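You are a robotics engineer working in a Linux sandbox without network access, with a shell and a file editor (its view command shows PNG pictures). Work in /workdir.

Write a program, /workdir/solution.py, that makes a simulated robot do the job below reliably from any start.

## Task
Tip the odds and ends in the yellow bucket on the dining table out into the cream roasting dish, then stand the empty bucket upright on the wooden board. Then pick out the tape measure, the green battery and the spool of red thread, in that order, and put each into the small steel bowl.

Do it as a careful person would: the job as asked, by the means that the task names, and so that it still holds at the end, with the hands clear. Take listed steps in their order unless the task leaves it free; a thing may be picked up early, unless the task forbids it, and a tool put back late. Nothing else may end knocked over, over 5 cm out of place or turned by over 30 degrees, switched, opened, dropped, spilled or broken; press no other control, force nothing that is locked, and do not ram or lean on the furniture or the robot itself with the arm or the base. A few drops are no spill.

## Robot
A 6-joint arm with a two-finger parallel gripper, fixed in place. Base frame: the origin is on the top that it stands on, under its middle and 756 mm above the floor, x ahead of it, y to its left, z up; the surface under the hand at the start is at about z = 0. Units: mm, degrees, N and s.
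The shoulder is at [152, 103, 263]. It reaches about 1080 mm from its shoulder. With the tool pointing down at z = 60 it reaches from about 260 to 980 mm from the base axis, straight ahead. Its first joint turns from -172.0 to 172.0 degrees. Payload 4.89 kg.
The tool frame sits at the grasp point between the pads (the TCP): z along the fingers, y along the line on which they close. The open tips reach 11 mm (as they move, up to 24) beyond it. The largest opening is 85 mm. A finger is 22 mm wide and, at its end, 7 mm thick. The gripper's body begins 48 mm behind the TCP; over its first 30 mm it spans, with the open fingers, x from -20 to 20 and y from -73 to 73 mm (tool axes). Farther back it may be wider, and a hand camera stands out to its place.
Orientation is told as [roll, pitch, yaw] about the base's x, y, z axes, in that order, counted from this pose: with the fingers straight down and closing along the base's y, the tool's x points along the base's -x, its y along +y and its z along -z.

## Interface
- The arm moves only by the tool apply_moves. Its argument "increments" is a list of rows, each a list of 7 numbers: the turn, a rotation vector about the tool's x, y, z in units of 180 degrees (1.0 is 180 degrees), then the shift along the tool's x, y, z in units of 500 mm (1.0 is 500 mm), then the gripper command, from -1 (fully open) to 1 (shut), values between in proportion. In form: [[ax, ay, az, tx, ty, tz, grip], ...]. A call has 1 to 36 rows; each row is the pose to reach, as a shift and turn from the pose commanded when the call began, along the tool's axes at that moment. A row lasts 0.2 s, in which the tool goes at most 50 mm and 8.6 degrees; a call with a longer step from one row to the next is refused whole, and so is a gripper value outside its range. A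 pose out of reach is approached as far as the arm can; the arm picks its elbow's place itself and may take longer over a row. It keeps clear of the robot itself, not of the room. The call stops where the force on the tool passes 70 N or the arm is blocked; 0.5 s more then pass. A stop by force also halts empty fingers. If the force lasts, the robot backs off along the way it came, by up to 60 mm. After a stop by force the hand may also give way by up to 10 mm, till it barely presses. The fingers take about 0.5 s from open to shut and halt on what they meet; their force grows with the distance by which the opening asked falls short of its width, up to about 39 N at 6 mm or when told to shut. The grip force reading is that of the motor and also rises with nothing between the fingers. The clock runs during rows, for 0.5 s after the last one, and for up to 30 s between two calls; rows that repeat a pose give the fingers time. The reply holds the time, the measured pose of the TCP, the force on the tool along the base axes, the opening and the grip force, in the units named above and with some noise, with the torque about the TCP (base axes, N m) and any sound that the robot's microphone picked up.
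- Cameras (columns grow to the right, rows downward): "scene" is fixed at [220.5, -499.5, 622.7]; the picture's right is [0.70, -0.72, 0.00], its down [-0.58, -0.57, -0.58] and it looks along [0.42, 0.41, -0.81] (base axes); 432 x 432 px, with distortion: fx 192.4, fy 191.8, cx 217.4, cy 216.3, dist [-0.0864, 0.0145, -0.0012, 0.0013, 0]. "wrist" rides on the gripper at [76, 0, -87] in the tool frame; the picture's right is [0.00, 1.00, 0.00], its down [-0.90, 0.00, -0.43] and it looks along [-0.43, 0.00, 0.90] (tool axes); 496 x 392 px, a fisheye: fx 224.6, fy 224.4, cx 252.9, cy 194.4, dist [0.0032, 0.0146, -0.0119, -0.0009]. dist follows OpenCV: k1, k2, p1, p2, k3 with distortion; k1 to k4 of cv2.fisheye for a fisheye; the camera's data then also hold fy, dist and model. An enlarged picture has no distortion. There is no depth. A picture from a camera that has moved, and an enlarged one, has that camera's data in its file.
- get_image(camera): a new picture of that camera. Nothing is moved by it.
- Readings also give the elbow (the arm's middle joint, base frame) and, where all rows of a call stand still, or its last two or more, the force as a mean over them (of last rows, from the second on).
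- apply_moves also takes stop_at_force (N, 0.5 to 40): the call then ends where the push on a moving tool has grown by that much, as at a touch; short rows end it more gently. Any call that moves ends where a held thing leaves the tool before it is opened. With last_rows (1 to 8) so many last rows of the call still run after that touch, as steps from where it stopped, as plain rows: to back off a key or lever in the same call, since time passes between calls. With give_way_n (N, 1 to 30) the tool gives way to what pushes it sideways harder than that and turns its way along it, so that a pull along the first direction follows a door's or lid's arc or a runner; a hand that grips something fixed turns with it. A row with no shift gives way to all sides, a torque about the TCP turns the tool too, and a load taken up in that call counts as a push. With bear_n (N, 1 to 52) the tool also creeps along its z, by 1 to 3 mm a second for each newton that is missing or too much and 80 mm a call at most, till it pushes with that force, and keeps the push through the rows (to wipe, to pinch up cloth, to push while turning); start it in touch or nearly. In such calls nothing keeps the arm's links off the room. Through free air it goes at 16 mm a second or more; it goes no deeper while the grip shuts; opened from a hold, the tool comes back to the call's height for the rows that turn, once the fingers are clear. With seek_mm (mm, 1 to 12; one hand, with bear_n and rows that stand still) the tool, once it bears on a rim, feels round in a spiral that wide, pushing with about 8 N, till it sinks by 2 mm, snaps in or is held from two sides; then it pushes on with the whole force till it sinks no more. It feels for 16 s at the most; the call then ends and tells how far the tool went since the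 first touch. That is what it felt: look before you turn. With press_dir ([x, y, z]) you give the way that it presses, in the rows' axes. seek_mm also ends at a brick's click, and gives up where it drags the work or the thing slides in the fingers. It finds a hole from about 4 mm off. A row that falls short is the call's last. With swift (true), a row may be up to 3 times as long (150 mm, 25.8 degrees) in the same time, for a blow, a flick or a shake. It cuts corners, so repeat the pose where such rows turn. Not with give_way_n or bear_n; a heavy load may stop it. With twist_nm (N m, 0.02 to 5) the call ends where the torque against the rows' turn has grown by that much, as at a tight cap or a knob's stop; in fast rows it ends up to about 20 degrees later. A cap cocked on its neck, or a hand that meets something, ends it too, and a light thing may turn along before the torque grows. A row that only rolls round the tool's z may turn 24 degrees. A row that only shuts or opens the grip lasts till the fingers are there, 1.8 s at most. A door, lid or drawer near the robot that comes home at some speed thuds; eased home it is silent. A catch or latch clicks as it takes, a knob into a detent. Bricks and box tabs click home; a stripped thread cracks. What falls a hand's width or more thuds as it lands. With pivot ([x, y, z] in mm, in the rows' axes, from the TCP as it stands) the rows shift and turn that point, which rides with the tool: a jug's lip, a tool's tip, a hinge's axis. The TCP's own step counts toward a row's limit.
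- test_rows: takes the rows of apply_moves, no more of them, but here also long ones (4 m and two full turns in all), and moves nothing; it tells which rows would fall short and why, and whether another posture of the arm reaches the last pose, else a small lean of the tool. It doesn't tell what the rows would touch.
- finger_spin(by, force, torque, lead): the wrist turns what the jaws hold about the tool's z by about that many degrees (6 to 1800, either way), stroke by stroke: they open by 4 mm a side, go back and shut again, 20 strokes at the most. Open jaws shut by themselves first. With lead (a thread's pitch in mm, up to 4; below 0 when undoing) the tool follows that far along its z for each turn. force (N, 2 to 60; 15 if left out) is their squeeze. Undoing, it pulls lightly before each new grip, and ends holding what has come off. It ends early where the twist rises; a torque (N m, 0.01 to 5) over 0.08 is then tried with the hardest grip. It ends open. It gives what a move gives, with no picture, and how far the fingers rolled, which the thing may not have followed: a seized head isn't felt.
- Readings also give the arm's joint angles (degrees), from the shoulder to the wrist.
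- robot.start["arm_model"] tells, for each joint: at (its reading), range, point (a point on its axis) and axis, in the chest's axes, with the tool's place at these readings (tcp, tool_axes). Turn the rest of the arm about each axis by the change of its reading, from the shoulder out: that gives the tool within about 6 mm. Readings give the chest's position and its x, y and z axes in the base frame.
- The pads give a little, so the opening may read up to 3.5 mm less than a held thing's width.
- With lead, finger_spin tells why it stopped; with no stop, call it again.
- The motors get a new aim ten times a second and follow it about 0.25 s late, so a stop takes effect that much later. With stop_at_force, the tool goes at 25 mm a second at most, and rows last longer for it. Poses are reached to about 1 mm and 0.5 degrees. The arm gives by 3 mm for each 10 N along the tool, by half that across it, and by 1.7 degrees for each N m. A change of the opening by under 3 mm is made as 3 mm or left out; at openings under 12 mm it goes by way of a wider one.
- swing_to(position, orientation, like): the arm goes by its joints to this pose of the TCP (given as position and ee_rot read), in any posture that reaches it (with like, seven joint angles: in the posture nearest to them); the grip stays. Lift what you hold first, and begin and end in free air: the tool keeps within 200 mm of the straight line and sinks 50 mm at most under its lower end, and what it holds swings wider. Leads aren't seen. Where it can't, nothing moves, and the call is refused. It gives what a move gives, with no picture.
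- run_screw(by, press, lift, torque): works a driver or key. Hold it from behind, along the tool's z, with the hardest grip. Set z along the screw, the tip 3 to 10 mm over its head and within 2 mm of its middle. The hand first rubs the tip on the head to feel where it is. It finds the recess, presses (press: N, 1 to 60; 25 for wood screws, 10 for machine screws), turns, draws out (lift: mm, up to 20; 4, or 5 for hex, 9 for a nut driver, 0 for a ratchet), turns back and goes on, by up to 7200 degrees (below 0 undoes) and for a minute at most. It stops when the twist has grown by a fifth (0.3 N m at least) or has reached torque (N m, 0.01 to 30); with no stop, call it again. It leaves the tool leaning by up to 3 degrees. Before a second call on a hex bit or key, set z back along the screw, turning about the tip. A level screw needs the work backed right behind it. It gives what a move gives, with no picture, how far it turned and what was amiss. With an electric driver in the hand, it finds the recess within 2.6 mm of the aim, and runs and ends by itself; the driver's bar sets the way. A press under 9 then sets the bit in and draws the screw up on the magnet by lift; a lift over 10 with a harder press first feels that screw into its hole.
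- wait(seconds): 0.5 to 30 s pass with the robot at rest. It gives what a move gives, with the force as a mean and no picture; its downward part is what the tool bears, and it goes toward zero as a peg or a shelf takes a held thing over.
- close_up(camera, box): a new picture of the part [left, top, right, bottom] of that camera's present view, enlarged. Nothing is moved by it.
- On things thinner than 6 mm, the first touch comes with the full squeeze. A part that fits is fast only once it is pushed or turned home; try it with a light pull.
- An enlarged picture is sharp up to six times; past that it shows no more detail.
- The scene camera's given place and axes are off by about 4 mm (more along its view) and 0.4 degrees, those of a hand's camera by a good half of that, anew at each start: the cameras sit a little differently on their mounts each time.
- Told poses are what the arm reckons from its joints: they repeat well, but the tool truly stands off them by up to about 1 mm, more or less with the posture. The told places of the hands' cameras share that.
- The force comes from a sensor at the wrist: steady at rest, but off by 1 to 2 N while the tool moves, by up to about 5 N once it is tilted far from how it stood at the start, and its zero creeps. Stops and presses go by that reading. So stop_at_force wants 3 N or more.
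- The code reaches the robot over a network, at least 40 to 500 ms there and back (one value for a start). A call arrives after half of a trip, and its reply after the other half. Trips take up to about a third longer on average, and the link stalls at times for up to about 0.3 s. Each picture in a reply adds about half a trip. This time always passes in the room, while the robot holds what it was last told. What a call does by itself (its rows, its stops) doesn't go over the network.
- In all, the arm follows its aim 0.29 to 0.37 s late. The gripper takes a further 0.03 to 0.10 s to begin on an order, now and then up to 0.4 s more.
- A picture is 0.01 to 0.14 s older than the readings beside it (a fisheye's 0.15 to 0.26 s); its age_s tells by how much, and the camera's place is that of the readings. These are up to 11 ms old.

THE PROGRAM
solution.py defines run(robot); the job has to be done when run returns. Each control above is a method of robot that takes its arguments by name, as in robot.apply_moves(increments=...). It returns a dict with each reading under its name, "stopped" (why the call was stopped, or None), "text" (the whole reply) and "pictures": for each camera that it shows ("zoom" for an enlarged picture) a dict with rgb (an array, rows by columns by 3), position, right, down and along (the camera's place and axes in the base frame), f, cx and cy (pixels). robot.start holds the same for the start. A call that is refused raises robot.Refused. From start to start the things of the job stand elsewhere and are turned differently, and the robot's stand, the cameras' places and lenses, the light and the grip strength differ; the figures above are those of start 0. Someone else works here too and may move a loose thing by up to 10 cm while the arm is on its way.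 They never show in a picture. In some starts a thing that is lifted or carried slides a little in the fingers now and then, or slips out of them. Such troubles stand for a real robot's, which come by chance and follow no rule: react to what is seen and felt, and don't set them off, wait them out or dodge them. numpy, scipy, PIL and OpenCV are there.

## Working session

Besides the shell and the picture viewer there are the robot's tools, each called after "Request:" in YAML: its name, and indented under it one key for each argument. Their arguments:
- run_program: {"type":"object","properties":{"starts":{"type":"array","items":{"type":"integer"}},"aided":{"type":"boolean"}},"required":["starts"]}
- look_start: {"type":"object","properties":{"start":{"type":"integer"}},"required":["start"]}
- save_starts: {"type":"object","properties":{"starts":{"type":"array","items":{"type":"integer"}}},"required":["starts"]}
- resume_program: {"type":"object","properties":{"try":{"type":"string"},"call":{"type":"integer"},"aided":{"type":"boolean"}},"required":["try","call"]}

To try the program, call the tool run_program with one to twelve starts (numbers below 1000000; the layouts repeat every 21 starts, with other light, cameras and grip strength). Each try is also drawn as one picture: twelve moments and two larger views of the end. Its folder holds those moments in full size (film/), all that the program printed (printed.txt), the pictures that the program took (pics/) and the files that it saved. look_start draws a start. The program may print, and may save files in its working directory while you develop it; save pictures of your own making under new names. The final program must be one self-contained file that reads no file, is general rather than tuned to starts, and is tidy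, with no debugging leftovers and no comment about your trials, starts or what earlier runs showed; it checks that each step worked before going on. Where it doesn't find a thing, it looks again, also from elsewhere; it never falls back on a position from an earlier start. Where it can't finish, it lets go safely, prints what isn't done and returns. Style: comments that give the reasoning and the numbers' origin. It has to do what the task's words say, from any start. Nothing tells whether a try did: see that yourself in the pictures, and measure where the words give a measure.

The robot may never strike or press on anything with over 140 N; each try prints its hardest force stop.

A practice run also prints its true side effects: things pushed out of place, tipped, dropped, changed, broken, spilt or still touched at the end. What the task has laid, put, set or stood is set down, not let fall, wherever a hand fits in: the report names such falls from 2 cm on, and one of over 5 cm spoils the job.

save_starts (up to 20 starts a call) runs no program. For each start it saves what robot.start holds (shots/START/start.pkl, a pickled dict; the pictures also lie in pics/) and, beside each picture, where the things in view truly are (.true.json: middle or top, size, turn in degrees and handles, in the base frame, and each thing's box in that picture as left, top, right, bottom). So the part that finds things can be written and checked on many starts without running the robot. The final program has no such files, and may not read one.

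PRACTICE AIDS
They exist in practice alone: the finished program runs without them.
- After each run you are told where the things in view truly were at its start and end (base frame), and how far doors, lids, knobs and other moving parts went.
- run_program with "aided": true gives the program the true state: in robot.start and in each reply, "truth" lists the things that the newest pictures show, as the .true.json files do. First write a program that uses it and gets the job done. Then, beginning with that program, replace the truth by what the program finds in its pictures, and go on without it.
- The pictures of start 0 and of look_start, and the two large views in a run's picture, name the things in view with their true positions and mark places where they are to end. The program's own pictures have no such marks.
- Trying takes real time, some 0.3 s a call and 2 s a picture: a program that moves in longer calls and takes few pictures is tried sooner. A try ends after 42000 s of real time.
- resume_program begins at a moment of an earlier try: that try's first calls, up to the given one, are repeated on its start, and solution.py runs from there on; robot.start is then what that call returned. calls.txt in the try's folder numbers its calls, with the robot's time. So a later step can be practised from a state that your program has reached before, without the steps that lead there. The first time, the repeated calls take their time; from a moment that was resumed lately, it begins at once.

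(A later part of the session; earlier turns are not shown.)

```bash
cd /workdir; cat dev/src/35_grasp.py dev/src/65_small.py
```

```text
# ---------------------------------------------------------------- planning with the small things

MARGINS = (8, 6, 4, 3, 2)                       # sideways; places are known to 2 or 3 mm
HOVER = 85.0                                    # this far back, the tips are over any rim


class Ground:
    """A map of heights in 1 mm cells round a place, widened by each of the margins."""

    def __init__(self, world, middle, things):
        self.corner = middle[:2] - 130
        cells = np.dstack(np.meshgrid(*[c + np.arange(260.0) for c in self.corner], 0, indexing="ij"))
        height = np.max([world.heights(cells)] + [t.shape.heights(pose, cells) for t, pose in things], 0)
        self.widened = {m: cv2.dilate(height, cv2.getStructuringElement(cv2.MORPH_ELLIPSE, (2 * m + 1,) * 2))
                        for m in MARGINS + (0,)}
        self.crowding = ndimage.gaussian_filter(height, 20)

    def cells(self, points):
        index = np.rint(points[..., :2] - self.corner).astype(int).clip(0, 259)
        return index[..., 0], index[..., 1]

    def headroom(self, points, margin):
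        """By how much each set of points could be lowered."""
        return (points[..., 2] - self.widened[margin][self.cells(points)]).min(-1)


@lru_cache(maxsize=None)
def hand_skin(gap):
    """Points on fingers and palm at a whole-numbered gap, closest together at the tips."""
    return np.vstack([box_skin(low, high, 4 if high[2] > 0 else 12) for low, high in finger_boxes(gap)])


def attitudes(yaws, leans, courses):
    """Fingers-down attitudes, as (lean, R); the courses of the leans count from each yaw."""
    return [(lean, turn(np.cross(heading(yaw + course), UP), lean) @ turn(UP, yaw) @ FINGERS_DOWN)
            for lean in leans for yaw in yaws for course in (courses if lean else [0])]


def arm_costs(world, places, turns):
    """What speaks against the arm's posture for each place and attitude, and back from there."""
    places, turns = np.broadcast_arrays(np.asarray(places)[..., None], turns)
    R = np.concatenate([turns, turns])
    p = np.concatenate([places[..., 0], places[..., 0] - HOVER * turns[:, :, 2]])
    room = np.where(can_take(p, R, 1), world.arm_room(p, R, ("dish", "bowl", "board"), False), -1)
    costs = np.where(room > 3, np.maximum(20 - room, 0) ** 2 / 15, np.inf)
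    return (costs + 0.02 * np.abs(np.degrees(to_posture(p, R)[:, 5]))).reshape(2, -1).max(0)


def bowl_attitudes(world):
    """The attitudes in which the hand can get into the bowl, as (cost, R), best first.

    A far bowl is only in reach with the fingers leaning outwards, and the arm is then low
    over the bucket. So it is tried at the near side of the bowl, where it is a little higher.
    """
    outward = bearing(world.bowl.p - SHOULDER)
    leans = [(0, 0)] + [(lean, course) for lean in (10, 18, 26, 34, 42)
                        for course in (0, -20, 20, -45, 45, -90, 90, 180)]
    turns = np.array([turn(np.cross(heading(outward + course), UP), lean) @ turn(UP, outward + yaw)
                      @ FINGERS_DOWN for lean, course in leans for yaw in range(0, 360, 30)])
    own = np.repeat([0.15 * lean for lean, _ in leans], 12)
    costs = own + np.mean([arm_costs(world, world.bowl.p + 50 * UP - near * heading(outward), turns)
                           .clip(0, 60) for near in (0, 25)], axis=0)
    return [(costs[k], turns[k]) for k in np.argsort(costs)[:70] if costs[k] < 60]


def plan_bucket_spot(world):
    """The place on the board where the bucket is least in the arm's way to the bowl.

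    The foot is 206 across and the board 240 by 300, so all of these keep it on the board.
    """
    def cost(offset):
        trial = copy.copy(world)
        trial.bucket = standing(*world.board.apply(offset)[:2], 0, BOARD_HEIGHT)
        return min((c for c, _ in bowl_attitudes(trial)), default=60) + 0.1 * np.abs(offset) @ [2, 1, 0]

    return np.array(min(((x, y, 0) for x in (0, -9, 9) for y in (0, -28, 28)), key=cost), float)


def level_yaw(pose):
    """The course of whichever of the thing's z and y lies flatter: the pinches are square to it."""
    return bearing(pose.R[:, 2] if abs(pose.R[2, 2]) < 0.7 else pose.R[:, 1])


def stands(thing, R):
    """From 0 to 1, whether the thing would stay up on its end or edge from this attitude.

    The spool topples from 37 degrees on and the tape measure from 25; 12 more make sure of it.
    """
    return ramp(abs(R[2, 2]), 0.6, 0.45) if thing is TAPE else ramp(abs(R[2, 2]), 0.65, 0.78)


# `held` is the thing's pose in the tool frame once the fingers have turned it square.
Grasp = namedtuple("Grasp", "cost tool opening width held")


def seat_fingers(ground, skin, middle, R, pinch, least):
    """The best (cost, tool, opening) for this attitude, or None where the fingers don't fit.

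    `skin` is the thing's surface about the pinch's middle, along the tool's axes.
    """
    beyond = np.array([9, 7, 5.5, 4, 2.5])      # how far the shut tips reach past the middle
    # The pads are 22 wide, so 8 mm off its middle they still cover that by 3.
    width, slide, options = pinch.width, np.clip(0.72 * skin[:, 0].max(), 8, pinch.slide), []
    for shift in (s for s in (0, -4, 4, -8, 8, -13, 13, -17, 17) if abs(s) <= slide):
        sides = skin[np.abs(skin[:, 0] - shift) < 14, 1]
        for margin in (m for m in MARGINS if m >= least):
            opening = min(round(np.ptp(sides)) + 2 * max(margin, 4), 85)
            places = middle + np.c_[np.full(5, shift), np.full(5, (sides.min() + sides.max()) / 2),
                                    beyond - tip_reach(width)] @ R.T
            hand = np.vstack([hand_skin(opening), hand_skin(round(width))]) @ R.T
            free = ground.headroom(places[:, None] + hand, margin) > 1.2
            if free.any() and opening - np.ptp(sides) > 2 * least:
                k, spare = free.argmax(), min(margin, (opening - np.ptp(sides)) / 2)
                cost = 0.5 * abs(shift) + 40 / spare + 0.5 * (beyond[0] - beyond[k]) + 6 * (k == 4)
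                options.append((cost, Pose(places[k], R), opening))
                break
    return min(options, key=lambda o: o[0], default=None)


def plan_grasps(world, ground, thing, pose, least):
    """The best few grasps that leave the fingers `least` mm to all sides, best first."""
    leans, turns = zip(*attitudes(level_yaw(pose) + np.arange(0, 360, 10), (0, 8, 16, 26, 36),
                                  (0, 90, 180, 270)))
    axes = np.array([pose.R @ pinch.axis for pinch in thing.pinches])
    askew = (np.degrees(np.arccos(np.abs(np.array(turns)[:, :, 1] @ axes.T).clip(0, 1)))
             / [pinch.leeway for pinch in thing.pinches])
    costs = (np.where(askew.min(1) < 1, 10 * askew.min(1), np.inf) + 0.2 * np.array(leans)
             + arm_costs(world, pose.p + 12 * UP, turns))
    if thing is not TAPE:
        # A standing one is taken at a slant, so that the opposite slant lays it down in the bowl.
        costs += 20 * ramp(np.abs(np.array(turns)[:, :, 2] @ pose.R[:, 2]), 0.85, 1.0)
    skin = pose.apply(thing.shape.points)
    grasps = []
    for k in np.argsort(costs)[:np.isfinite(costs).sum()]:
        if len(grasps) >= 10 and costs[k] > min(g.cost for g in grasps) + 5:
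            break
        pinch, R = thing.pinches[askew[k].argmin()], turns[k]
        middle, axis = pose.apply(pinch.middle), axes[askew[k].argmin()]
        seat = seat_fingers(ground, (skin - middle) @ R, middle, R, pinch, least)
        if seat:
            cost, tool, opening = seat
            square = Rotation.from_rotvec(np.cross(axis, R[:, 1]) * np.sign(axis @ R[:, 1])).as_matrix()
            held = Pose(tool.local(middle) * [1, 0, 1], R.T @ square @ pose.R)
            grasps.append(Grasp(costs[k] + cost, tool, opening, pinch.width,
                                held.shifted(-held.R @ pinch.middle)))
    return sorted(grasps, key=lambda g: g.cost)[:6]


def rests_on(upper, lower):
    """Whether a good part of one thing lies over the other; both are a thing with its pose."""
    points = upper[1].apply(upper[0].shape.points)
    tops = lower[0].shape.heights(lower[1], points)
    return np.mean((tops > 0) & (points[:, 2] > tops)) > 0.06


def shut_hands(world, pose, step):
    """The shut hand over a thing in the attitudes that the arm can take, as (cost, tool, points).

    A leaning hand touches with an edge of its tips; the middle of that edge is the origin.
    """
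    leans, turns = zip(*attitudes(level_yaw(pose) + np.arange(0, 360, step), (0, 10, 20, 32),
                                  (0, 90, 180, 270)))
    costs = 0.3 * np.array(leans) + arm_costs(world, pose.p + 30 * UP, turns)
    for k in np.flatnonzero(np.isfinite(costs)):
        hand = hand_skin(0) @ turns[k].T
        edge = hand[hand[:, 2] < hand[:, 2].min() + 0.5].mean(0)
        yield costs[k], Pose(-edge, turns[k]), hand - edge


def plan_drag(world, ground, thing, pose):
    """How to get a hemmed-in thing into the open with the shut fingers pressed on its top.

    Returns the tool's pose at the touch, the stroke and the thing's shift by it; or None.
    """
    # A lying round thing follows the fingers along its axis. Across it, it rolls at half their
    # speed, so the stroke has to end before it comes out behind the tips.
    across = heading(level_yaw(pose) + 90) * (thing is not TAPE and abs(pose.R[2, 2]) < 0.7)
    body, top = pose.apply(thing.shape.points), np.r_[pose.p[:2], thing.shape.heights(pose, pose.p)]

    def shift(stroke):
        return stroke - 0.5 * (stroke @ across) * across

    def crowding(stroke):
        return 2 * ground.crowding[ground.cells(pose.p + shift(stroke))]

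    ways = [heading(level_yaw(pose) + a) for a in range(0, 360, 30)]
    ways = [way for way in ways if ground.headroom(body + shift(20 * way), 0)
            > min(ground.headroom(body, 0), 0) - 3]
    ways = sorted(ways, key=lambda way: crowding(40 * way))[:5]
    steps = (-8, -4, 0, 4, 8)
    offsets = np.array([[x, y, 0] for x in steps for y in steps]) @ turn(UP, level_yaw(pose)).T
    options = []
    for cost, tool, hand in shut_hands(world, pose, 45):
        tips = hand[hand_skin(0)[:, 2] > tip_reach(0) - 0.1]
        # With no margin, the fingers slide down the dish's sloping wall, which does no harm.
        free = np.array([ground.headroom(top + offsets[:, None] + hand, m) > 2 for m in MARGINS + (0,)])
        margins = np.array(MARGINS + (1,))[free.argmax(0)]
        for offset, margin in zip(offsets[free[-1]], margins[free[-1]]):
            if max(np.hypot(*(tips + offset + d)[:, :2].T).min() for d in ring(2, 0, 4)) > 2.7:
                continue
            for way in ways:
                rolling = way @ across * across
                behind = (-(tips + offset) @ rolling).max() / max(rolling @ rolling, 1e-6)
                length = min(2 * behind - 4, 45) if rolling @ rolling > 1e-6 else 45
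                if length > 10:
                    options.append((cost + 30 / margin + 0.3 * np.linalg.norm(offset) + crowding(length * way),
                                    tool.shifted(top + offset), length * way))
    for _, tool, stroke in sorted(options, key=lambda o: o[0]):
        sweep = tool.apply(hand_skin(0)) + np.linspace(0, 1, 5)[:, None, None] * stroke
        if ground.headroom(sweep, 0).min() > 2:
            return tool, stroke, shift(stroke)
    return None


def plan_topple(world, ground, pose):
    """How to lay the tape measure flat when it stands on its edge, as a pose and a stroke; or None.

    The push is 7 mm under its top, which is just over the dish's rim. The fingers start clear
    of its face, and it falls once its top has gone 28 mm, its own thickness.
    """
    top, options = np.r_[pose.p[:2], TAPE.shape.heights(pose, pose.p) - 7], []
    for cost, tool, hand in shut_hands(world, pose, 90):
        for way in (heading(level_yaw(pose)), -heading(level_yaw(pose))):
            places = top + np.linspace(-34, 28, 8)[:, None] * way
            if (ground.headroom(places[:, None] + hand, 4).min() > 1
                    and can_take(*stack([tool.shifted(x) for x in places[[0, -1]]])).all()):
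                options.append((cost + 3 * ground.crowding[ground.cells(pose.p + 50 * way)],
                                tool.shifted(places[0]), 62 * way))
    return min(options, key=lambda o: o[0])[1:] if options else None


def seating(ground, thing, grasp, spots, R):
    """The heights of the held thing's middle over these spots: at which it touches down, and at
    which the fingers also have room to open by 4 mm each and to be drawn out."""
    body = grasp.held.apply(thing.shape.points) - grasp.held.p
    hand = hand_skin(round(min(grasp.width + 8, 85))) - grasp.held.p
    touch = -ground.headroom(spots[:, None] + body @ R.T, 0)
    return touch, np.maximum(touch, 1 - ground.headroom(spots[:, None] + hand @ R.T, 3))


def plan_aside(world, thing, grasp, others):
    """The tool pose that sets the held thing down in the dish, away from the others; or None."""
    R = grasp.tool.R
    spots = world.dish.apply([[x, y, 0] for x in (-40, 0, 40) for y in (-75, -35, 0, 35, 75)])
    touch, height = seating(Ground(world, world.dish.p, others), thing, grasp, spots, R)
    places = spots + height[:, None] * UP - R @ grasp.held.p
    room = np.min([np.hypot(*(spots - pose.p)[:, :2].T) for _, pose in others], axis=0)
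    costs = 2 * height - touch - room.clip(0, 110) + arm_costs(world, places, R)
    return Pose(places[costs.argmin()], R) if np.isfinite(costs.min()) else None


def plan_release(world, ground, thing, grasp, avoid=()):
    """(cost, tool pose) that brings the held thing lowest into the bowl, or None.

    `avoid` holds places where the thing didn't get down before.
    """
    spots = world.bowl.p + np.vstack([np.zeros(3), ring(8, 0, 6), ring(18, 0, 12), ring(28, 0, 16),
                                      ring(38, 0, 20)])
    spots = spots[np.linalg.norm(spots - world.bowl.p, axis=1) < BOWL_RIM - thing.shape.radius - 5]
    places, turns, costs = [], [], []
    for _, R in bowl_attitudes(world):
        touch, height = seating(ground, thing, grasp, spots, R)
        # Low is good, and better still where the thing itself touches down and has no way to fall.
        cost = (height + 0.7 * (height - touch) + 0.15 * np.degrees(np.arccos(-R[2, 2].clip(-1, 1)))
                + 20 * stands(thing, R @ grasp.held.R)
                + sum(ramp(np.hypot(*(spots - x)[:, :2].T), 45, 10) * 40 for x in avoid))
        for k in np.argsort(cost)[:16]:
            places.append(spots[k] + height[k] * UP - R @ grasp.held.p)
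            turns.append(R)
            costs.append(cost[k])
    costs = np.array(costs) + arm_costs(world, places, turns) if costs else np.array([np.inf])
    k = costs.argmin()
    return (costs[k], Pose(places[k], turns[k])) if np.isfinite(costs[k]) else None
def likeness(pictures, thing, p, R):
    """How well the thing's paint lies on its colours, for each of the poses (p, R).

    Gives three solid angles: that which lands on the right colour less that which lands on
    others (greatest where the thing just fills its patch), that which can be told, and all.
    """
    sums = np.zeros((3, len(p)))
    for colour, points, normals in thing.paint:
        places = p[:, None] + points @ R.transpose(0, 2, 1)
        for picture in pictures:
            view = (picture.place - p)[:, None] @ R - points
            angle = np.sum(normals * view, -1).clip(0) / np.sum(view * view, -1) ** 1.5
            if thing.flange:
                share = (np.copysign(thing.flange[0], view[..., 2]) - points[:, 2]) / view[..., 2]
                passing = points[:, :2] + share[..., None] * view[..., :2]
                angle *= np.linalg.norm(passing, axis=-1) > thing.flange[1]
            values = np.full(angle.shape, np.nan)
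            values[angle > 0] = picture.sample(colour, places[angle > 0])
            sums += np.nansum([angle * (2 * values - 1), angle * ~np.isnan(values), angle], axis=2)
    return sums


def settle(pictures, thing, pose, spread, floor=None):
    """Seeks the best pose near this one by drawing poses and closing in on the best of them.

    `spread` is the first draw's, in degrees about and mm along the base's axes. No part of
    the thing may be more than 5 mm (the error of the camera's place) below the floor.
    """
    draws = np.random.default_rng(0)
    middle, scatter = np.zeros(6), np.diag(np.array(spread) * np.repeat([np.pi / 180, 1], 3))
    for _ in range(12):
        moves = middle + draws.standard_normal((80, 6)) @ scatter
        R = Rotation.from_rotvec(moves[:, :3]).as_matrix() @ pose.R
        if floor is not None:
            height = pose.p[2] + moves[:, 5] + (R[:, 2] @ thing.shape.corners.T).min(1) - floor
            moves[:, 5] += height.clip(-5, thing.perch) - height
        best = moves[np.argsort(-likeness(pictures, thing, pose.p + moves[:, 3:], R)[0])[:14]]
        # The scatter is taken about the old middle, so that it stays wide while that still moves.
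        spans, ways = np.linalg.eigh((best - middle).T @ (best - middle) / len(best))
        middle, scatter = best.mean(0), (ways * np.sqrt(spans.clip(0))).T
    return nudged(pose, middle)


def marked_spots(pictures, thing, middle, extent):
    """Places within `extent` of middle where the thing's own colour shows, the clearest first."""
    spots, height = [], 25.0                    # a lying thing has its colour about this high
    for picture in pictures:
        marked = (np.nan_to_num(picture.maps[thing.mark]) > 0.5).astype(np.uint8)
        _, _, stats, centres = cv2.connectedComponentsWithStats(marked)
        for pixels, ray in zip(stats[1:, cv2.CC_STAT_AREA], picture.rays(centres[1:])):
            length = (height - picture.place[2]) / min(ray[2], -0.1)
            spot, area = picture.place + length * ray, pixels * (length / picture.focal[0]) ** 2
            if np.hypot(*(spot - middle)[:2]) < extent and 40 < area < 5000:
                spots.append(spot)
    # Sightings from several views outvote a single one.
    spots.sort(key=lambda s: -sum(np.nansum(p.sample(thing.mark, s + ring(9, 0, 8))) for p in pictures))
    return [s for k, s in enumerate(spots) if all(np.linalg.norm(s - t) > 25 for t in spots[:k])]


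def judge(pictures, thing, pose):
    """The fit at this pose. A patch of the colour that reaches well beyond it is something else."""
    gain, told, whole = likeness(pictures, thing, *stack([pose]))[:, 0] + 1e-9
    around = []
    for picture in pictures:
        points, normals = thing.shape.outline(pose.local(picture.place))
        around += [picture.sample(thing.mark, pose.apply(points + out * normals)) for out in (7, 20)]
    return Fit(pose, 0.5 + 0.5 * gain / told - 1.5 * np.nan_to_num(around).mean(), told / whole)


def fit_small(pictures, thing, spot, floor):
    """The thing's pose near spot: flat on the floor, unless a free pose is clearly better."""
    def gains(poses):
        return likeness(pictures, thing, *stack(poses))[0]

    offsets = np.array([[x, y, 0] for x in range(-18, 19, 9) for y in range(-18, 19, 9)])
    flat = []
    for rest in thing.rests:
        height = floor - (thing.shape.corners @ rest[2]).min()
        yaws = range(0, 360, 30) if thing.name == TAPE.name else (-30, 0, 30)
        seeds = [Pose(np.r_[spot[:2], height] + by, turn(UP, yaw) @ rest)
                 for yaw in yaws for by in offsets]
        flat.append(settle(pictures, thing, seeds[gains(seeds).argmax()], (0, 0, 15, 6, 6, 0)))
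    free = []
    for k in np.argsort(-gains(flat))[:3]:
        lifted = [flat[k].shifted(UP * z) for z in np.arange(0, thing.perch, 12)]
        free.append(settle(pictures, thing, lifted[gains(lifted).argmax()], (20, 20, 20, 6, 6, 10), floor))
    pose = (flat + free)[np.argmax(np.r_[gains(flat), 0.92 * gains(free)])]
    # Nothing here is under 14 mm thick, so a thing that seems half that high is on the floor.
    height = pose.apply(thing.shape.corners)[:, 2].min() - floor
    return judge(pictures, thing, pose)._replace(pose=pose.shifted(-UP * height * (height < 7)))


def confine(pictures, world, vessel):
    """For a thing in the dish, hides the walls that may stand before it; for one on the open
    table, the dish's contents and the bowl's reflections."""
    for picture in pictures:
        if vessel is DISH:
            picture.hide(~picture.cover(world.mouth(DISH)), picture.maps)
        elif vessel is None:
            picture.hide(picture.cover(world.mouth(DISH)) | picture.cover(world.mouth(BOWL)), picture.maps)


def find_small(pictures, thing, world, vessel, middle, extent):
    """The best fit of a small thing in that vessel (None: outside them), however poor; or None."""
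    confine(pictures, world, vessel)
    spots = marked_spots(pictures, thing, middle, extent)
    if vessel:
        fits = [fit_small(pictures, thing, s, world.floor_at(middle)) for s in spots[:3]]
    else:
        # Here it has nothing to lie on but the table, and nothing to hide behind. Two whole
        # views that agree on that height rule out the rug and the plants beyond the table's edge.
        fits = [fit_small(pictures, thing._replace(perch=4.0), s, world.floor_at(s))
                for s in [s for s in spots if world.may_lie_at(s)][:4]]
        fits = [f for f in fits if f.seen * len(pictures) > 1.5]
    return max((f for f in fits if world.vessel_at(f.pose.p) is vessel),
               key=lambda f: (2 * f.match - 1) * f.seen, default=None)


def find_all_small(pictures, world, middle, extent):
    """The fits of the small things there, by name. Each may hide a part of a smaller one."""
    fits = {}
    for thing in (TAPE, SPOOL, BATTERY):
        fit = find_small(pictures, thing, world, world.vessel_at(middle), middle, extent)
        if fit and fit.match > 0.55:
            fits[thing.name] = fit
            for picture in pictures:
                covered = picture.cover(fit.pose.apply(1.05 * thing.shape.corners))
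                for mark in (SPOOL.mark, BATTERY.mark):
                    picture.hide(covered & ~(picture.maps[mark] > 0.5), [mark])
    return fits


def convincing(fit):
    """The right thing matches to 0.8 or more, short of glints; a chance patch to about 0.5."""
    return fit is not None and fit.match > 0.65 and fit.seen > 0.25
```

```bash
cd /workdir; cat dev/src/50_picture.py dev/src/60_find.py; cat dev/build.sh dev/lg.sh; grep -h "Trying again\|Stopped\|Done" runs/018*/log.txt
```

```text
# ---------------------------------------------------------------- pictures

class Picture:
    """A picture from the hand camera, with its lens model and its colour maps."""

    def __init__(self, data, tool, gap):
        self.rgb, self.tool = np.asarray(data["rgb"]), tool
        self.place = np.array(data["position"], float)
        self.axes = np.array([data["right"], data["down"], data["along"]], float)
        self.focal = np.array([data["f"], data.get("fy", data["f"])], float)
        self.centre = np.array([data["cx"], data["cy"]]) - 0.5     # counted from the first pixel's middle
        self.fisheye = np.array(data["dist"], float) if data.get("model") == "fisheye" else None
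        self.maps = colour_maps(self.rgb)
        hidden = np.any([self.cover(tool.apply(part)) for part in hand_parts(gap)], axis=0)
        if self.fisheye is not None:            # its picture circle ends 62 degrees off the axis
            rows, columns = np.indices(hidden.shape)
            hidden |= np.hypot(columns - self.centre[0], rows - self.centre[1]) > 1.08 * self.focal[0]
        self.hide(hidden, self.maps)

    def remount(self, error):
        """Corrects the camera's place and axes by a turn and a shift along the tool's axes."""
        self.place = self.place + self.tool.R @ error[3:]
        self.axes = Rotation.from_rotvec(self.tool.R @ error[:3]).apply(self.axes)

    def project(self, points):
        """Pixels of points; those behind the camera land far outside the picture."""
        local = (np.asarray(points) - self.place) @ self.axes.T
        across = np.maximum(np.hypot(local[..., 0], local[..., 1]), 1e-9)
        angle = np.arctan2(across, local[..., 2])
        if self.fisheye is None:
            spread = np.tan(np.minimum(angle, 1.5))
        else:
            bend = np.polyval(np.r_[self.fisheye[::-1], 1], np.minimum(angle, 1.2) ** 2)
            spread = angle * bend
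        return self.centre + self.focal * local[..., :2] * (spread / across)[..., None]

    def rays(self, pixels):
        """Unit directions in the base frame through these pixels."""
        offset = (np.asarray(pixels, float) - self.centre) / self.focal
        spread = np.maximum(np.linalg.norm(offset, axis=-1, keepdims=True), 1e-9)
        angle = np.arctan(spread)
        for _ in range(0 if self.fisheye is None else 5):
            angle = spread / np.polyval(np.r_[self.fisheye[::-1], 1], np.minimum(angle, 1.2) ** 2)
        return np.concatenate([offset / spread * np.sin(angle), np.cos(angle)], -1) @ self.axes

    def cover(self, points):
        """Mask of the pixels that the convex body round these points takes up."""
        mask = np.zeros(self.rgb.shape[:2], np.uint8)
        outline = cv2.convexHull((self.project(points) * 8).astype(np.int32))
        return cv2.fillConvexPoly(mask, outline, 1, shift=3) > 0

    def sample(self, colour, points):
        """The colour map's values where the points show; NaN where that can't be told."""
        pixels = self.project(points)
        return ndimage.map_coordinates(self.maps[colour], [pixels[..., 1], pixels[..., 0]],
                                       order=1, cval=np.nan)

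    def hide(self, mask, colours):
        for colour in colours:
            self.maps[colour][mask] = np.nan


def colour_maps(rgb):
    """For each colour, how much each pixel has of it, from 0 to 1.

    Channel ratios don't change with the brightness. The ramps run from the ratios of the
    red-brown table or the cream dish to those of the thing, and are wide so that an edge
    still shows as a step under a colour cast.
    """
    r, g, b = (cv2.GaussianBlur(rgb.astype(np.float32), (0, 0), 0.7) + 6).transpose(2, 0, 1)
    maps = {"yellow": ramp(g / r, 0.45, 0.62) * ramp(b / g, 0.75, 0.4),
            "cream": ramp(b / r, 0.4, 0.7) * ramp(g, 90, 180),
            "wood": ramp(g / r, 0.55, 0.75) * ramp(b / g, 0.92, 0.75) * ramp(g, 60, 120),
            "steel": ramp(g / r, 0.6, 0.85) * ramp(b / g, 0.55, 0.7),
            "teal": ramp(g / r, 0.7, 0.95) * ramp(r, 170, 120),
            "blue": ramp(b / g, 1.0, 1.15) * ramp(b / r, 0.85, 1.0) * ramp(b, 22, 38),
            "green": ramp(g / r, 0.98, 1.12) * ramp(g / b, 0.95, 1.05) * ramp(g, 25, 40),
            "red": ramp(b * r / g ** 2, 1.45, 2.0) * ramp(g / r, 0.62, 0.5) * ramp(r, 40, 70),
            "grey": ramp(b / r, 0.35, 0.5),
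            "shade": g + b}
    # The clip or the label in the middle of the tape measure's disc is taken as part of it.
    for patch in cv2.findContours(np.uint8(maps["blue"] > 0.7), cv2.RETR_EXTERNAL,
                                  cv2.CHAIN_APPROX_SIMPLE)[0]:
        cv2.fillConvexPoly(maps["blue"], cv2.convexHull(patch), 1.0)
    dark = ramp(g, 105, 75) * ramp(r - b, 60, 40) * (1 - maps["green"]) * (1 - maps["red"])
    # Near black may be the case's shaded side or the mirror of the bowl's inside, so it says little.
    maps["case"] = np.maximum(dark * (0.45 + 0.55 * ramp(r, 20, 36)), maps["blue"])
    # Where one small thing shows, another may lie behind it.
    shows = np.any([maps[colour] > 0.5 for colour in ("case", "green", "red")], axis=0)
    rollers = (maps["green"] > 0.5) | (maps["red"] > 0.5)
    for colour, mask in (("case", rollers), ("blue", rollers), ("green", shows), ("red", shows)):
        maps[colour][mask & (maps[colour] <= 0.5)] = np.nan
    return maps


# ---------------------------------------------------------------- finding things

# `match` is the share of the visible outline that lies on an edge, `seen` the visible share.
Fit = namedtuple("Fit", "pose match seen")
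# How freely a fit may turn about (degrees) and shift along (mm) the base's x, y and z.
ON_TABLE = (0, 0, 20, 50, 50, 0)
ROUND_ON_TABLE = (0, 0, 0, 50, 50, 0)
LEANING = (15, 15, 0, 50, 50, 40)


def find_edges(picture, colour, shape, pose, reach):
    """Outline points, their normals, and the distance and height of the colour's best step."""
    points, normals = shape.outline(pose.local(picture.place))
    points, normals = pose.apply(points), normals @ pose.R.T
    pixel = np.linalg.norm(points - picture.place, axis=1) / picture.focal[0]
    step = np.maximum(reach / 10, 0.6 * pixel)[:, None]
    offsets = step * np.arange(-13, 14)
    across = points[:, None] + offsets[..., None] * normals[:, None]
    values, shade = picture.sample(colour, across), picture.sample("shade", across)
    drop = sum(values[:, k:k + 21] - values[:, 6 - k:27 - k] for k in range(3)) / 3
    visible = ~np.isnan(drop[:, 8:13]).any(1)
    # Of two like steps the nearer one is taken.
    drop = np.nan_to_num(drop) * (1 - 0.003 * np.arange(-10, 11) ** 2)
    distance = offsets[np.arange(len(drop)), drop.argmax(1) + 3]
    # The colour tells which edge it is; the plain shade, which doesn't saturate, just where.
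    between = (offsets[:, 1:] + offsets[:, :-1]) / 2
    for _ in range(2):
        near = np.exp(-0.5 * ((between - distance[:, None]) / np.maximum(1.5 * pixel[:, None], step)) ** 2)
        weights = near * (np.nan_to_num(np.diff(shade)) ** 2 + 1)
        distance = (weights * between).sum(1) / weights.sum(1)
    return points[visible], normals[visible], distance[visible], drop.max(1)[visible], pixel[visible]


def robust_solve(slopes, distance, height, scale):
    """Least squares that plays down weak and stray edges; the unknowns are of the order of 1."""
    unknowns = np.zeros(slopes.shape[1])
    for _ in range(4):
        misfit = (distance - slopes @ unknowns) / scale
        weights = ramp(height, 0.08, 0.4) / (1 + misfit ** 2) ** 2 / (3 * scale)
        unknowns = np.linalg.solve(slopes.T @ (weights[:, None] * slopes) + np.eye(len(unknowns)),
                                   slopes.T @ (weights * distance))
    return unknowns


def nudged(pose, move):
    return Pose(pose.p + move[3:], Rotation.from_rotvec(move[:3]).as_matrix() @ pose.R)


def fit_outline(pictures, colour, shape, pose, freedom, reaches):
    """Moves the pose till the shape's outline lies on the colour's edges in all the pictures."""
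    spread = np.array(freedom, float) * np.repeat([np.pi / 180, 1], 3)
    for reach in reaches:
        found = [find_edges(p, colour, shape, pose, reach) for p in pictures]
        points, normals, distance, height, pixel = (np.concatenate(x) for x in zip(*found))
        slopes = np.c_[np.cross(points - pose.p, normals), normals] * spread
        move = robust_solve(slopes, distance, height, np.maximum(reach / 3, pixel))
        pose = nudged(pose, move * spread)
    hits = ramp(height, 0.08, 0.25) * ramp(np.abs(distance - slopes @ move) - pixel, 2.5, 0.5)
    return Fit(pose, hits.sum() / max(len(hits), 12), len(hits) / (72 * len(pictures)))


def mount_error(pictures, things):
    """How the camera truly sits on the hand: a turn and a shift along the tool's axes.

    The error turns with the hand while the things stay put, so pictures from different sides
    tell the two apart. `things` holds pairs of a large thing and its pose.
    """
    mount = np.repeat([np.radians(0.3), 3.0], 3)    # the size of error that the maker states
    slopes, rest = [], []
    for k, (thing, pose) in enumerate(things):
        for picture in pictures:
            points, normals, *edges = find_edges(picture, thing.colour, thing.shape, pose, 10)
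            own = np.zeros((len(points), len(things), 4))
            # Each thing may lie a little otherwise, and blur may widen it by a pixel or so.
            own[:, k] = np.c_[np.cross(points - pose.p, normals)[:, 2] * 0.1, normals[:, :2] * 20,
                              edges[2] * 0.5]
            camera = np.c_[np.cross(points - picture.place, normals) @ picture.tool.R,
                           normals @ picture.tool.R]
            slopes.append(np.c_[-camera * mount, own.reshape(-1, 4 * len(things))])
            rest.append(np.array(edges))
    distance, height, pixel = np.hstack(rest)
    return robust_solve(np.vstack(slopes), distance, height, np.maximum(pixel, 2))[:6] * mount


def likely_places(pictures, thing, middle, extent, floor=0.0):
    """Poses at which the thing's top stands out, in the pictures laid over its plane."""
    cell = 6.0
    x, y = np.meshgrid(*[np.arange(-extent, extent, cell) + m for m in middle[:2]])
    plane = pooled(pictures, thing.colour, np.dstack([x, y, np.full(x.shape, floor + thing.top)]))
    span = np.arange(-36, 37) * cell
    patch = np.dstack(np.meshgrid(span, span) + (np.zeros((73, 73)),))
    yaws = range(0, 180, 10) if thing.half[0] != thing.half[1] else [0]
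    scores = []
    for yaw in yaws:
        edge = box_distance(standing(0, 0, yaw).local(patch), *thing.half, thing.corner)
        inside, outside = (edge < 0) * (1 + 2.0 * (edge > -20)), (edge > 3) & (edge < 25)
        kernel = inside / inside.sum() - outside / outside.sum()
        scores.append(cv2.filter2D(plane, -1, kernel))
    best, turned = np.max(scores, axis=0), np.argmax(scores, axis=0)
    peaks = np.argwhere((best == ndimage.maximum_filter(best, 11)) & (best > 0.08))
    peaks = sorted(map(tuple, peaks), key=lambda k: -best[k])[:4]
    return [standing(x[k], y[k], yaws[turned[k]], floor) for k in peaks]


def find_large(pictures, thing, middle, extent, floor=0.0, guesses=()):
    """The fit of a large thing that stands within `extent` of middle, or None.

    The right thing has three quarters of its outline on an edge; glints and others under half.
    """
    freedom = ON_TABLE if thing.half[0] != thing.half[1] else ROUND_ON_TABLE
    fits = [fit_outline(pictures, thing.colour, thing.shape, pose, freedom, (25, 15, 8, 5))
            for pose in likely_places(pictures, thing, middle, extent + 220, floor) + list(guesses)]
    return max((f for f in fits if f.match > 0.6 and f.seen * len(pictures) > 0.3
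                and np.hypot(*(f.pose.p - middle)[:2]) < extent),
               key=lambda f: f.match + 0.2 * f.seen, default=None)


def pooled(pictures, colour, points):
    """The mean of a colour over the pictures that show each point; near 0 where none does."""
    values = np.array([p.sample(colour, points) for p in pictures])
    return (np.nansum(values, axis=0) + 0.03) / (np.sum(~np.isnan(values), axis=0) + 0.1)


def find_candles(pictures, middle, extent):
    """Where a white rod, from 150 to 245 mm up, stands over a brass foot that is 84 across."""
    x, y = np.meshgrid(*[np.arange(-extent, extent, 7.0) + m for m in middle[:2]])
    rod = np.mean([pooled(pictures, "cream", np.dstack([x, y, np.full(x.shape, z)]))
                   for z in np.linspace(150, 245, 5)], axis=0)
    brass = pooled(pictures, "yellow", np.dstack([x, y, np.full(x.shape, 10.0)]))
    foot = ndimage.uniform_filter(brass, 9) - ndimage.uniform_filter(brass, 21)
    score = ndimage.gaussian_filter(ramp(rod, 0.45, 0.75) * foot, 1.0)
    peaks = (score == ndimage.maximum_filter(score, 15)) & (score > 0.12)
    return list(zip(x[peaks], y[peaks]))


def turned_to_handle(pictures, bucket):
    """The bucket's pose, turned about its axis till the handle lies on the white bar."""
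    poses = [bucket.then(standing(0, 0, yaw)) for yaw in range(0, 360, 3)]
    bar = HANDLE_GRIP + np.array([[-5, y, 2] for y in range(-36, 37, 6)])

    def whiteness(out):
        return pooled(pictures, "cream", np.array([x.apply(bar - [out, 0, 0]) for x in poses])).mean(1)

    return poses[np.argmax(np.maximum(whiteness(0), whiteness(4)) - whiteness(20))]


def bucket_contents(picture, bucket):
    """How many square mm of the bucket's floor are covered; even in shade it has no grey in it."""
    x, y = np.meshgrid(*[np.arange(-96.0, 97, 2)] * 2)
    values = picture.sample("grey", bucket.apply(np.dstack([x, y, np.full(x.shape, 15.0)])))
    return 4 * np.sum((values > 0.5) & (np.hypot(x, y) < 98))


#!/bin/bash
# build.sh final | dev | FILE
cd /workdir
case $1 in
 final) cat dev/src/[0-9]*.py > solution.py;;
 dev) cat dev/src/[0-9]*.py dev/shim.py dev/devrun.py > solution.py;;
 *) cat dev/src/[0-9]*.py dev/shim.py $1 > solution.py;;
esac
python3 -m py_compile solution.py && wc -l solution.py
#!/bin/bash
# lg.sh RUN [from] [to] : condensed log
grep -v -E "^[0-9]+ (get_image|close_up) |^[0-9]+ t .*<aim<|find_small .* None|>> (pick|place|let_go|lies_there True|take_b|tip_b|stand_b)" /workdir/runs/$1/log.txt | grep -E "${4:-.}" | sed -e 's/; the commanded[^h]*//' -e 's/ cpu.*//' -e 's/np.float64//g' -e 's/<g<[a-z_]*//' -e 's/the force on the tool changed by as much as was asked.*/TOUCH/' | cut -c1-200 | sed -n "${2:-1},${3:-\$}p"
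  !! tip_bucket Stopped('the bucket has slid in the fingers')
  !! tip_bucket Stopped('the bucket has slid in the fingers')
  !! pick Stopped('the spool may have been moved')
```

```bash
cd /workdir; dev/lg.sh 018_start20 | tail -60; cat dev/devrun.py
```

```text
  release cost 33 tcp z 38.5 lean 10 thing r 8 z 30 tilt 10 room 17
81 t 200.8 follow<go<place rows 21 p [932.3, -310.1, 118.7] F [0.9, -0.5, -1.4] gap 66.8 37.5
  >> sight ((4.8), 'bowl [931, -309, 0] yaw 0 tilt 0 err [0, 1]')
84 t 205.9 feel<place rows 13 p [935.0, -314.8, 63.6] F [1.1, -0.8, -1.8] gap 66.8 37.9
86 t 210.5 feel<place rows 16 p [934.2, -314.9, 41.0] F [0.5, 0.1, -0.2] gap 66.8 37.5 STOP stopped in row 15: TOUCH
87 t 212.4 set_fingers<release<place rows 3 p [934.3, -314.9, 41.5] F [0.9, -0.9, 1.8] gap 76.4 0.4
89 t 216.0 follow<shift<withdraw<release<place rows 9 p [927.8, -301.7, 125.0] F [0.6, -0.9, 0.8] gap 76.4 0.0
  >> sight ((3.5), 'bowl [929, -312, 0] yaw 0 tilt 0 err [0, 0]')
  find_small tape measure ([937.0, -311.0, 27.0], (0.87), (1.0))
  >> locate ['tape measure [937, -311, 27] yaw -38 tilt 0 err [2, 1, -1]']
  >> sight ((0.2), 'dish [639, -477, 0] yaw 51 tilt 0 err [1, 0]')
  find_small spool ([664.0, -395.0, 26.0], (0.94), (0.91))
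  find_small battery ([588.0, -345.0, 12.0], (0.95), (0.95))
  >> locate ['battery [588, -345, 12] yaw 75 tilt 90 err [1, 1, 0]', 'spool [664, -395, 26] yaw 29 tilt 2 err [0, 0, 1]']
  >> choose_grasp ('cost 32 open 22 width 14 lean 8 z 33.8', [0.0, 0.0, 22.0])
111 t 270.3 follow<go<pick rows 12 p [584.1, -360.0, 119.2] F [-0.3, -0.5, 0.4] gap 22.0 0.2
114 t 277.5 feel<pick rows 23 p [587.1, -348.1, 34.2] F [-0.8, -0.1, 3.6] gap 22.0 0.5
115 t 279.5 set_fingers<pick rows 3 p [587.2, -348.1, 33.8] F [-0.1, -0.5, 3.1] gap 14.0 37.3
117 t 283.5 follow<shift<pick rows 11 p [587.2, -347.9, 133.1] F [-0.1, -0.5, -0.1] gap 14.0 37.6
  release cost 49 tcp z 69.2 lean 10 thing r 28 z 48 tilt 83 room 50
119 t 289.2 follow<go<place rows 17 p [905.6, -334.1, 147.9] F [0.0, -0.7, 0.9] gap 14.0 38.1
  >> sight ((0.9), 'bowl [930, -312, 0] yaw 0 tilt 0 err [1, 0]')
122 t 294.4 feel<place rows 12 p [907.0, -333.4, 94.8] F [0.2, -0.1, 0.8] gap 14.0 37.2
124 t 298.6 feel<place rows 16 p [907.4, -333.5, 76.6] F [0.4, -0.6, 1.9] gap 14.0 37.5 STOP stopped in row 13: TOUCH
125 t 300.6 set_fingers<release<place rows 3 p [907.3, -333.5, 76.5] F [0.6, -0.5, 1.1] gap 23.6 0.1
127 t 304.3 follow<shift<withdraw<release<place rows 9 p [893.6, -339.7, 159.7] F [0.5, -0.7, 1.0] gap 23.6 0.1
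  >> sight ((1.2), 'bowl [929, -312, 0] yaw 0 tilt 0 err [0, 0]')
  find_small tape measure ([936.0, -308.0, 27.0], (0.89), (0.98))
  find_small battery ([912.0, -327.0, 29.0], (0.93), (0.39))
  >> locate ['battery [912, -327, 29] yaw -42 tilt 61 err [9, 8, -8]', 'tape measure [936, -308, 27] yaw -123 tilt 0 err [1, 4, -1]']
  >> sight ((0.1), 'dish [639, -477, 0] yaw 51 tilt 0 err [1, 0]')
  find_small spool ([665.0, -395.0, 25.0], (0.96), (0.85))
  >> locate ['spool [665, -395, 25] yaw -51 tilt 0 err [1, 0, 0]']
  >> choose_grasp ('cost 17 open 46 width 30 lean 36 z 36.2', [4.0, 0.0, 17.0])
149 t 360.3 follow<go<pick rows 10 p [623.8, -442.4, 104.6] F [-0.7, 0.0, 1.1] gap 46.4 0.0
  >> lies_there False
  !! pick Stopped('the spool may have been moved')
152 t 364.9 follow<shift<let_go rows 10 p [585.0, -487.2, 186.1] F [-1.1, 0.4, 0.1] gap 46.4 0.0
  >> sight ((0.4), 'dish [639, -477, 0] yaw 51 tilt 0 err [1, 0]')
  find_small spool ([665.0, -395.0, 25.0], (0.97), (0.86))
  >> locate ['spool [665, -395, 25] yaw -45 tilt 0 err [1, 0, 0]']
  >> choose_grasp ('cost 17 open 46 width 30 lean 36 z 36.2', [4.0, 0.0, 17.0])
163 t 391.6 follow<go<pick rows 10 p [628.8, -446.0, 104.9] F [-1.3, -0.1, -0.7] gap 46.4 0.2
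165 t 398.1 feel<pick rows 23 p [657.6, -405.3, 36.2] F [-1.1, -0.5, 0.7] gap 46.4 0.1
166 t 400.1 set_fingers<pick rows 3 p [657.5, -405.5, 36.4] F [-1.2, -0.4, 0.9] gap 28.0 37.9
168 t 404.1 follow<shift<pick rows 11 p [657.2, -405.3, 136.7] F [-1.2, 0.5, 0.2] gap 28.0 37.7
  release cost 62 tcp z 75.0 lean 26 thing r 38 z 58 tilt 61 room 48
170 t 410.0 follow<go<place rows 17 p [809.0, -365.2, 146.0] F [-1.0, -0.5, 0.6] gap 28.0 37.2
172 t 415.2 follow<go<place rows 17 p [960.9, -325.2, 155.1] F [0.2, -0.8, 1.2] gap 28.0 37.2
  >> sight ((0.7), 'bowl [929, -312, 0] yaw 0 tilt 0 err [0, 0]')
175 t 420.5 feel<place rows 13 p [961.3, -325.4, 100.0] F [-0.1, -0.2, 0.5] gap 28.0 37.3
177 t 425.7 feel<place rows 16 p [962.1, -324.2, 74.7] F [0.0, 0.4, 2.1] gap 28.0 37.1 STOP stopped in row 16: TOUCH
178 t 427.7 set_fingers<release<place rows 3 p [962.1, -324.2, 74.7] F [-0.6, 0.0, 1.0] gap 38.0 0.0
180 t 431.5 follow<shift<withdraw<release<place rows 9 p [925.0, -324.1, 151.2] F [0.1, -0.2, 0.4] gap 38.0 0.0
  >> sight ((0.7), 'bowl [929, -312, 0] yaw 0 tilt 0 err [0, 0]')
  find_small tape measure ([936.0, -307.0, 27.0], (0.85), (0.98))
  find_small spool ([981.0, -330.0, 47.0], (0.87), (0.93))
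  find_small battery ([912.0, -328.0, 31.0], (0.9), (0.39))
  >> locate ['spool [981, -330, 47] yaw -44 tilt 83 err [13, -6, -10]', 'tape measure [936, -307, 27] yaw -116 tilt 0 err [2, 4, 0]', 'battery [912, -328, 31] yaw -60 tilt 55 err [9, 7, -7]']
  >> look_at_bucket ('bucket [566, -39, 16] yaw 102 tilt 0 err [1, 0]', 0)

_run = run
def _wrap(cls, name, fmt):
    f = getattr(cls, name)
    def g(self, *a, **k):
        t = _time.process_time()
        try: r = f(self, *a, **k)
        except Exception as e:
            log('  !!', name, repr(e)[:150]); raise
        try: log('  >>', name, fmt(self, a, r), 'cpu %.1f' % (_time.process_time() - t))
        except Exception as e: log('  >>', name, 'fmt', repr(e))
        return r
    setattr(cls, name, g)
_NM = {'bucket':'bucket','dish':'roasting dish','board':'bread board','bowl':'prep bowl','tape measure':'tape measure','battery':'battery','spool':'spool of thread'}
def _err(s, name, pose):
    t = s.arm.robot.truth.get(_NM[name])
    if pose is None: return name + ' None'
    o = '%s %s yaw %.0f tilt %.0f' % (name, pose.p.round().astype(int).tolist(), pose.yaw, tilt_of(pose))
    return o + (' err %s' % (pose.p - t['centre']).round()[:3 if name in ('tape measure','battery','spool') else 2].astype(int).tolist() if t else '')
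_wrap(Scout, 'survey', lambda s, a, r: ([_err(s, t.name, getattr(s.world, t.name)) for t in LARGE_THINGS], [o.pose.p[:2].round().tolist() for o in s.world.others[::2]], (s.arm.mount * np.repeat([57.3, 1], 3)).round(1).tolist()))
_wrap(Scout, 'sight', lambda s, a, r: (r if r is None else round(r, 1), _err(s, a[0].name, getattr(s.world, a[0].name))))
_wrap(Scout, 'look_at_bucket', lambda s, a, r: (_err(s, 'bucket', s.world.bucket), int(bucket_contents(r, s.world.bucket))))
_wrap(Scout, 'locate', lambda s, a, r: [_err(s, a[0].name, r[0])] + [_err(s, t.name, p) for t, p in r[1]])
_wrap(Scout, 'lies_there', lambda s, a, r: r)
_wrap(Job, 'choose_grasp', lambda s, a, r: r and ('cost %.0f open %d width %d lean %.0f z %.1f' % (r.cost, r.opening, r.width, 180 - tilt_of(r.tool), r.tool.p[2]), r.held.p.round().tolist()))
for _n in ('take_bucket', 'tip_bucket', 'stand_bucket', 'make_room', 'pick', 'place', 'let_go'): _wrap(Job, _n, lambda s, a, r: '')
for _n in ('topple', 'drag', 'set_aside'): _wrap(Job, _n, lambda s, a, r: r)
_fs = find_small
def find_small(*a):
    f = _fs(*a); log('  find_small', a[1].name, f and (f.pose.p.round().tolist(), round(f.match, 2), round(f.seen, 2))); return f
_pr = plan_release
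def plan_release(*a):
    r = _pr(*a)
    if _sys._getframe(1).f_code.co_name == 'place' and r:
        P = r[1].then(a[3].held); log('  release cost %.0f tcp z %.1f lean %.0f thing r %.0f z %.0f tilt %.0f room %.0f' % (r[0], r[1].p[2], 180 - tilt_of(r[1]), apart(P, a[0].bowl), P.p[2], tilt_of(P), a[0].path_room([r[1]], ('bowl',), False)[0]))
    return r
def run(robot):
    try: _run(_Spy(robot))
    except Exception:
        log(_tb.format_exc()); print(_tb.format_exc()[-700:])
```

```bash
cd /workdir; for f in runs/01[4-8]*/log.txt; do n=$(grep -c "" $f); echo "$f $(grep -h '!!' $f | sed -e 's/.*(\(.*\)).*/\1/' | cut -c1-50 | sort | uniq -c | tr '\n' ';' | tr -s ' ') $(grep -h '>> sight' $f | sed -e 's/np.float64//' | awk -F'[(),]' '{for(i=1;i<=NF;i++) if ($i ~ /^[0-9.]+$/ && $i+0>8) {printf "%s ", $i; break}}')"; done; python3 -m pyflakes --version; python3 -m pycodestyle --version; awk 'length>100' dev/src/*.py | wc -l; ls runs/018_start20
```

```text
runs/014_start1/log.txt  
runs/014_start10/log.txt  1 'stopped in row 20: the held thing left the tool; ; 
runs/014_start26/log.txt  
runs/014_start3/log.txt  2 "the fingers haven't closed on the battery"; 1 'stopped in row 11: the held thing left the tool; ; 
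runs/015_start11/log.txt  8 "the battery can't be got at"; 
runs/015_start13/log.txt  2 "the fingers haven't closed on the spool"; 1 "the spool can't be got at"; 5 'the spool has moved'; 
runs/015_start2/log.txt  
runs/015_start3/log.txt  1 "the fingers haven't closed on the tape measure"; 1 'list index out of range'; 
runs/015_start4/log.txt  1 'stopped in row 15: the held thing left the tool; ; 
runs/015_start5/log.txt  
runs/016_start11/log.txt  
runs/016_start13/log.txt  
runs/016_start3/log.txt  1 "the battery can't be got at"; 1 "the fingers haven't closed on the spool"; 
runs/016_start4/log.txt  1 "the battery can't be got into the bowl"; 9.7 
runs/016_start5/log.txt  
runs/017_start12/log.txt  1 'the bucket has slid in the fingers'; 
runs/017_start14/log.txt  6 !! locate Stopped("would fall short: row 12, 13 ; 2 !! locate Stopped("would fall short: row 13, 14 ; 
runs/017_start15/log.txt  12.9 
runs/017_start4/log.txt  
runs/017_start6/log.txt  12 "the battery can't be got at"; 
runs/017_start7/log.txt  12 'the spool has moved'; 8.6 
runs/017_start8/log.txt  
runs/017_start9/log.txt  
runs/018_start14/log.txt  
runs/018_start16/log.txt  
runs/018_start17/log.txt  1 'the bucket has slid in the fingers'; 
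runs/018_start18/log.txt  
runs/018_start19/log.txt  1 'the bucket has slid in the fingers'; 
runs/018_start20/log.txt  1 'the spool may have been moved'; 
runs/018_start6/log.txt  
runs/018_start7/log.txt  8.2 
39
calls.txt
film
film.png
log.txt
p005.pkl
p008.pkl
p011.pkl
p014.pkl
p017.pkl
p022.pkl
p025.pkl
p028.pkl
p036.pkl
p050.pkl
p060.pkl
p063.pkl
p068.pkl
p071.pkl
p074.pkl
p082.pkl
p092.pkl
p097.pkl
p100.pkl
p103.pkl
p106.pkl
p109.pkl
p112.pkl
p120.pkl
p130.pkl
p135.pkl
p138.pkl
p141.pkl
p144.pkl
p147.pkl
p150.pkl
p155.pkl
p158.pkl
p161.pkl
p173.pkl
p183.pkl
p188.pkl
p191.pkl
p194.pkl
pics
printed.txt
solution.py
python3.13: No module named pyflakes
python3.13: No module named pycodestyle
```

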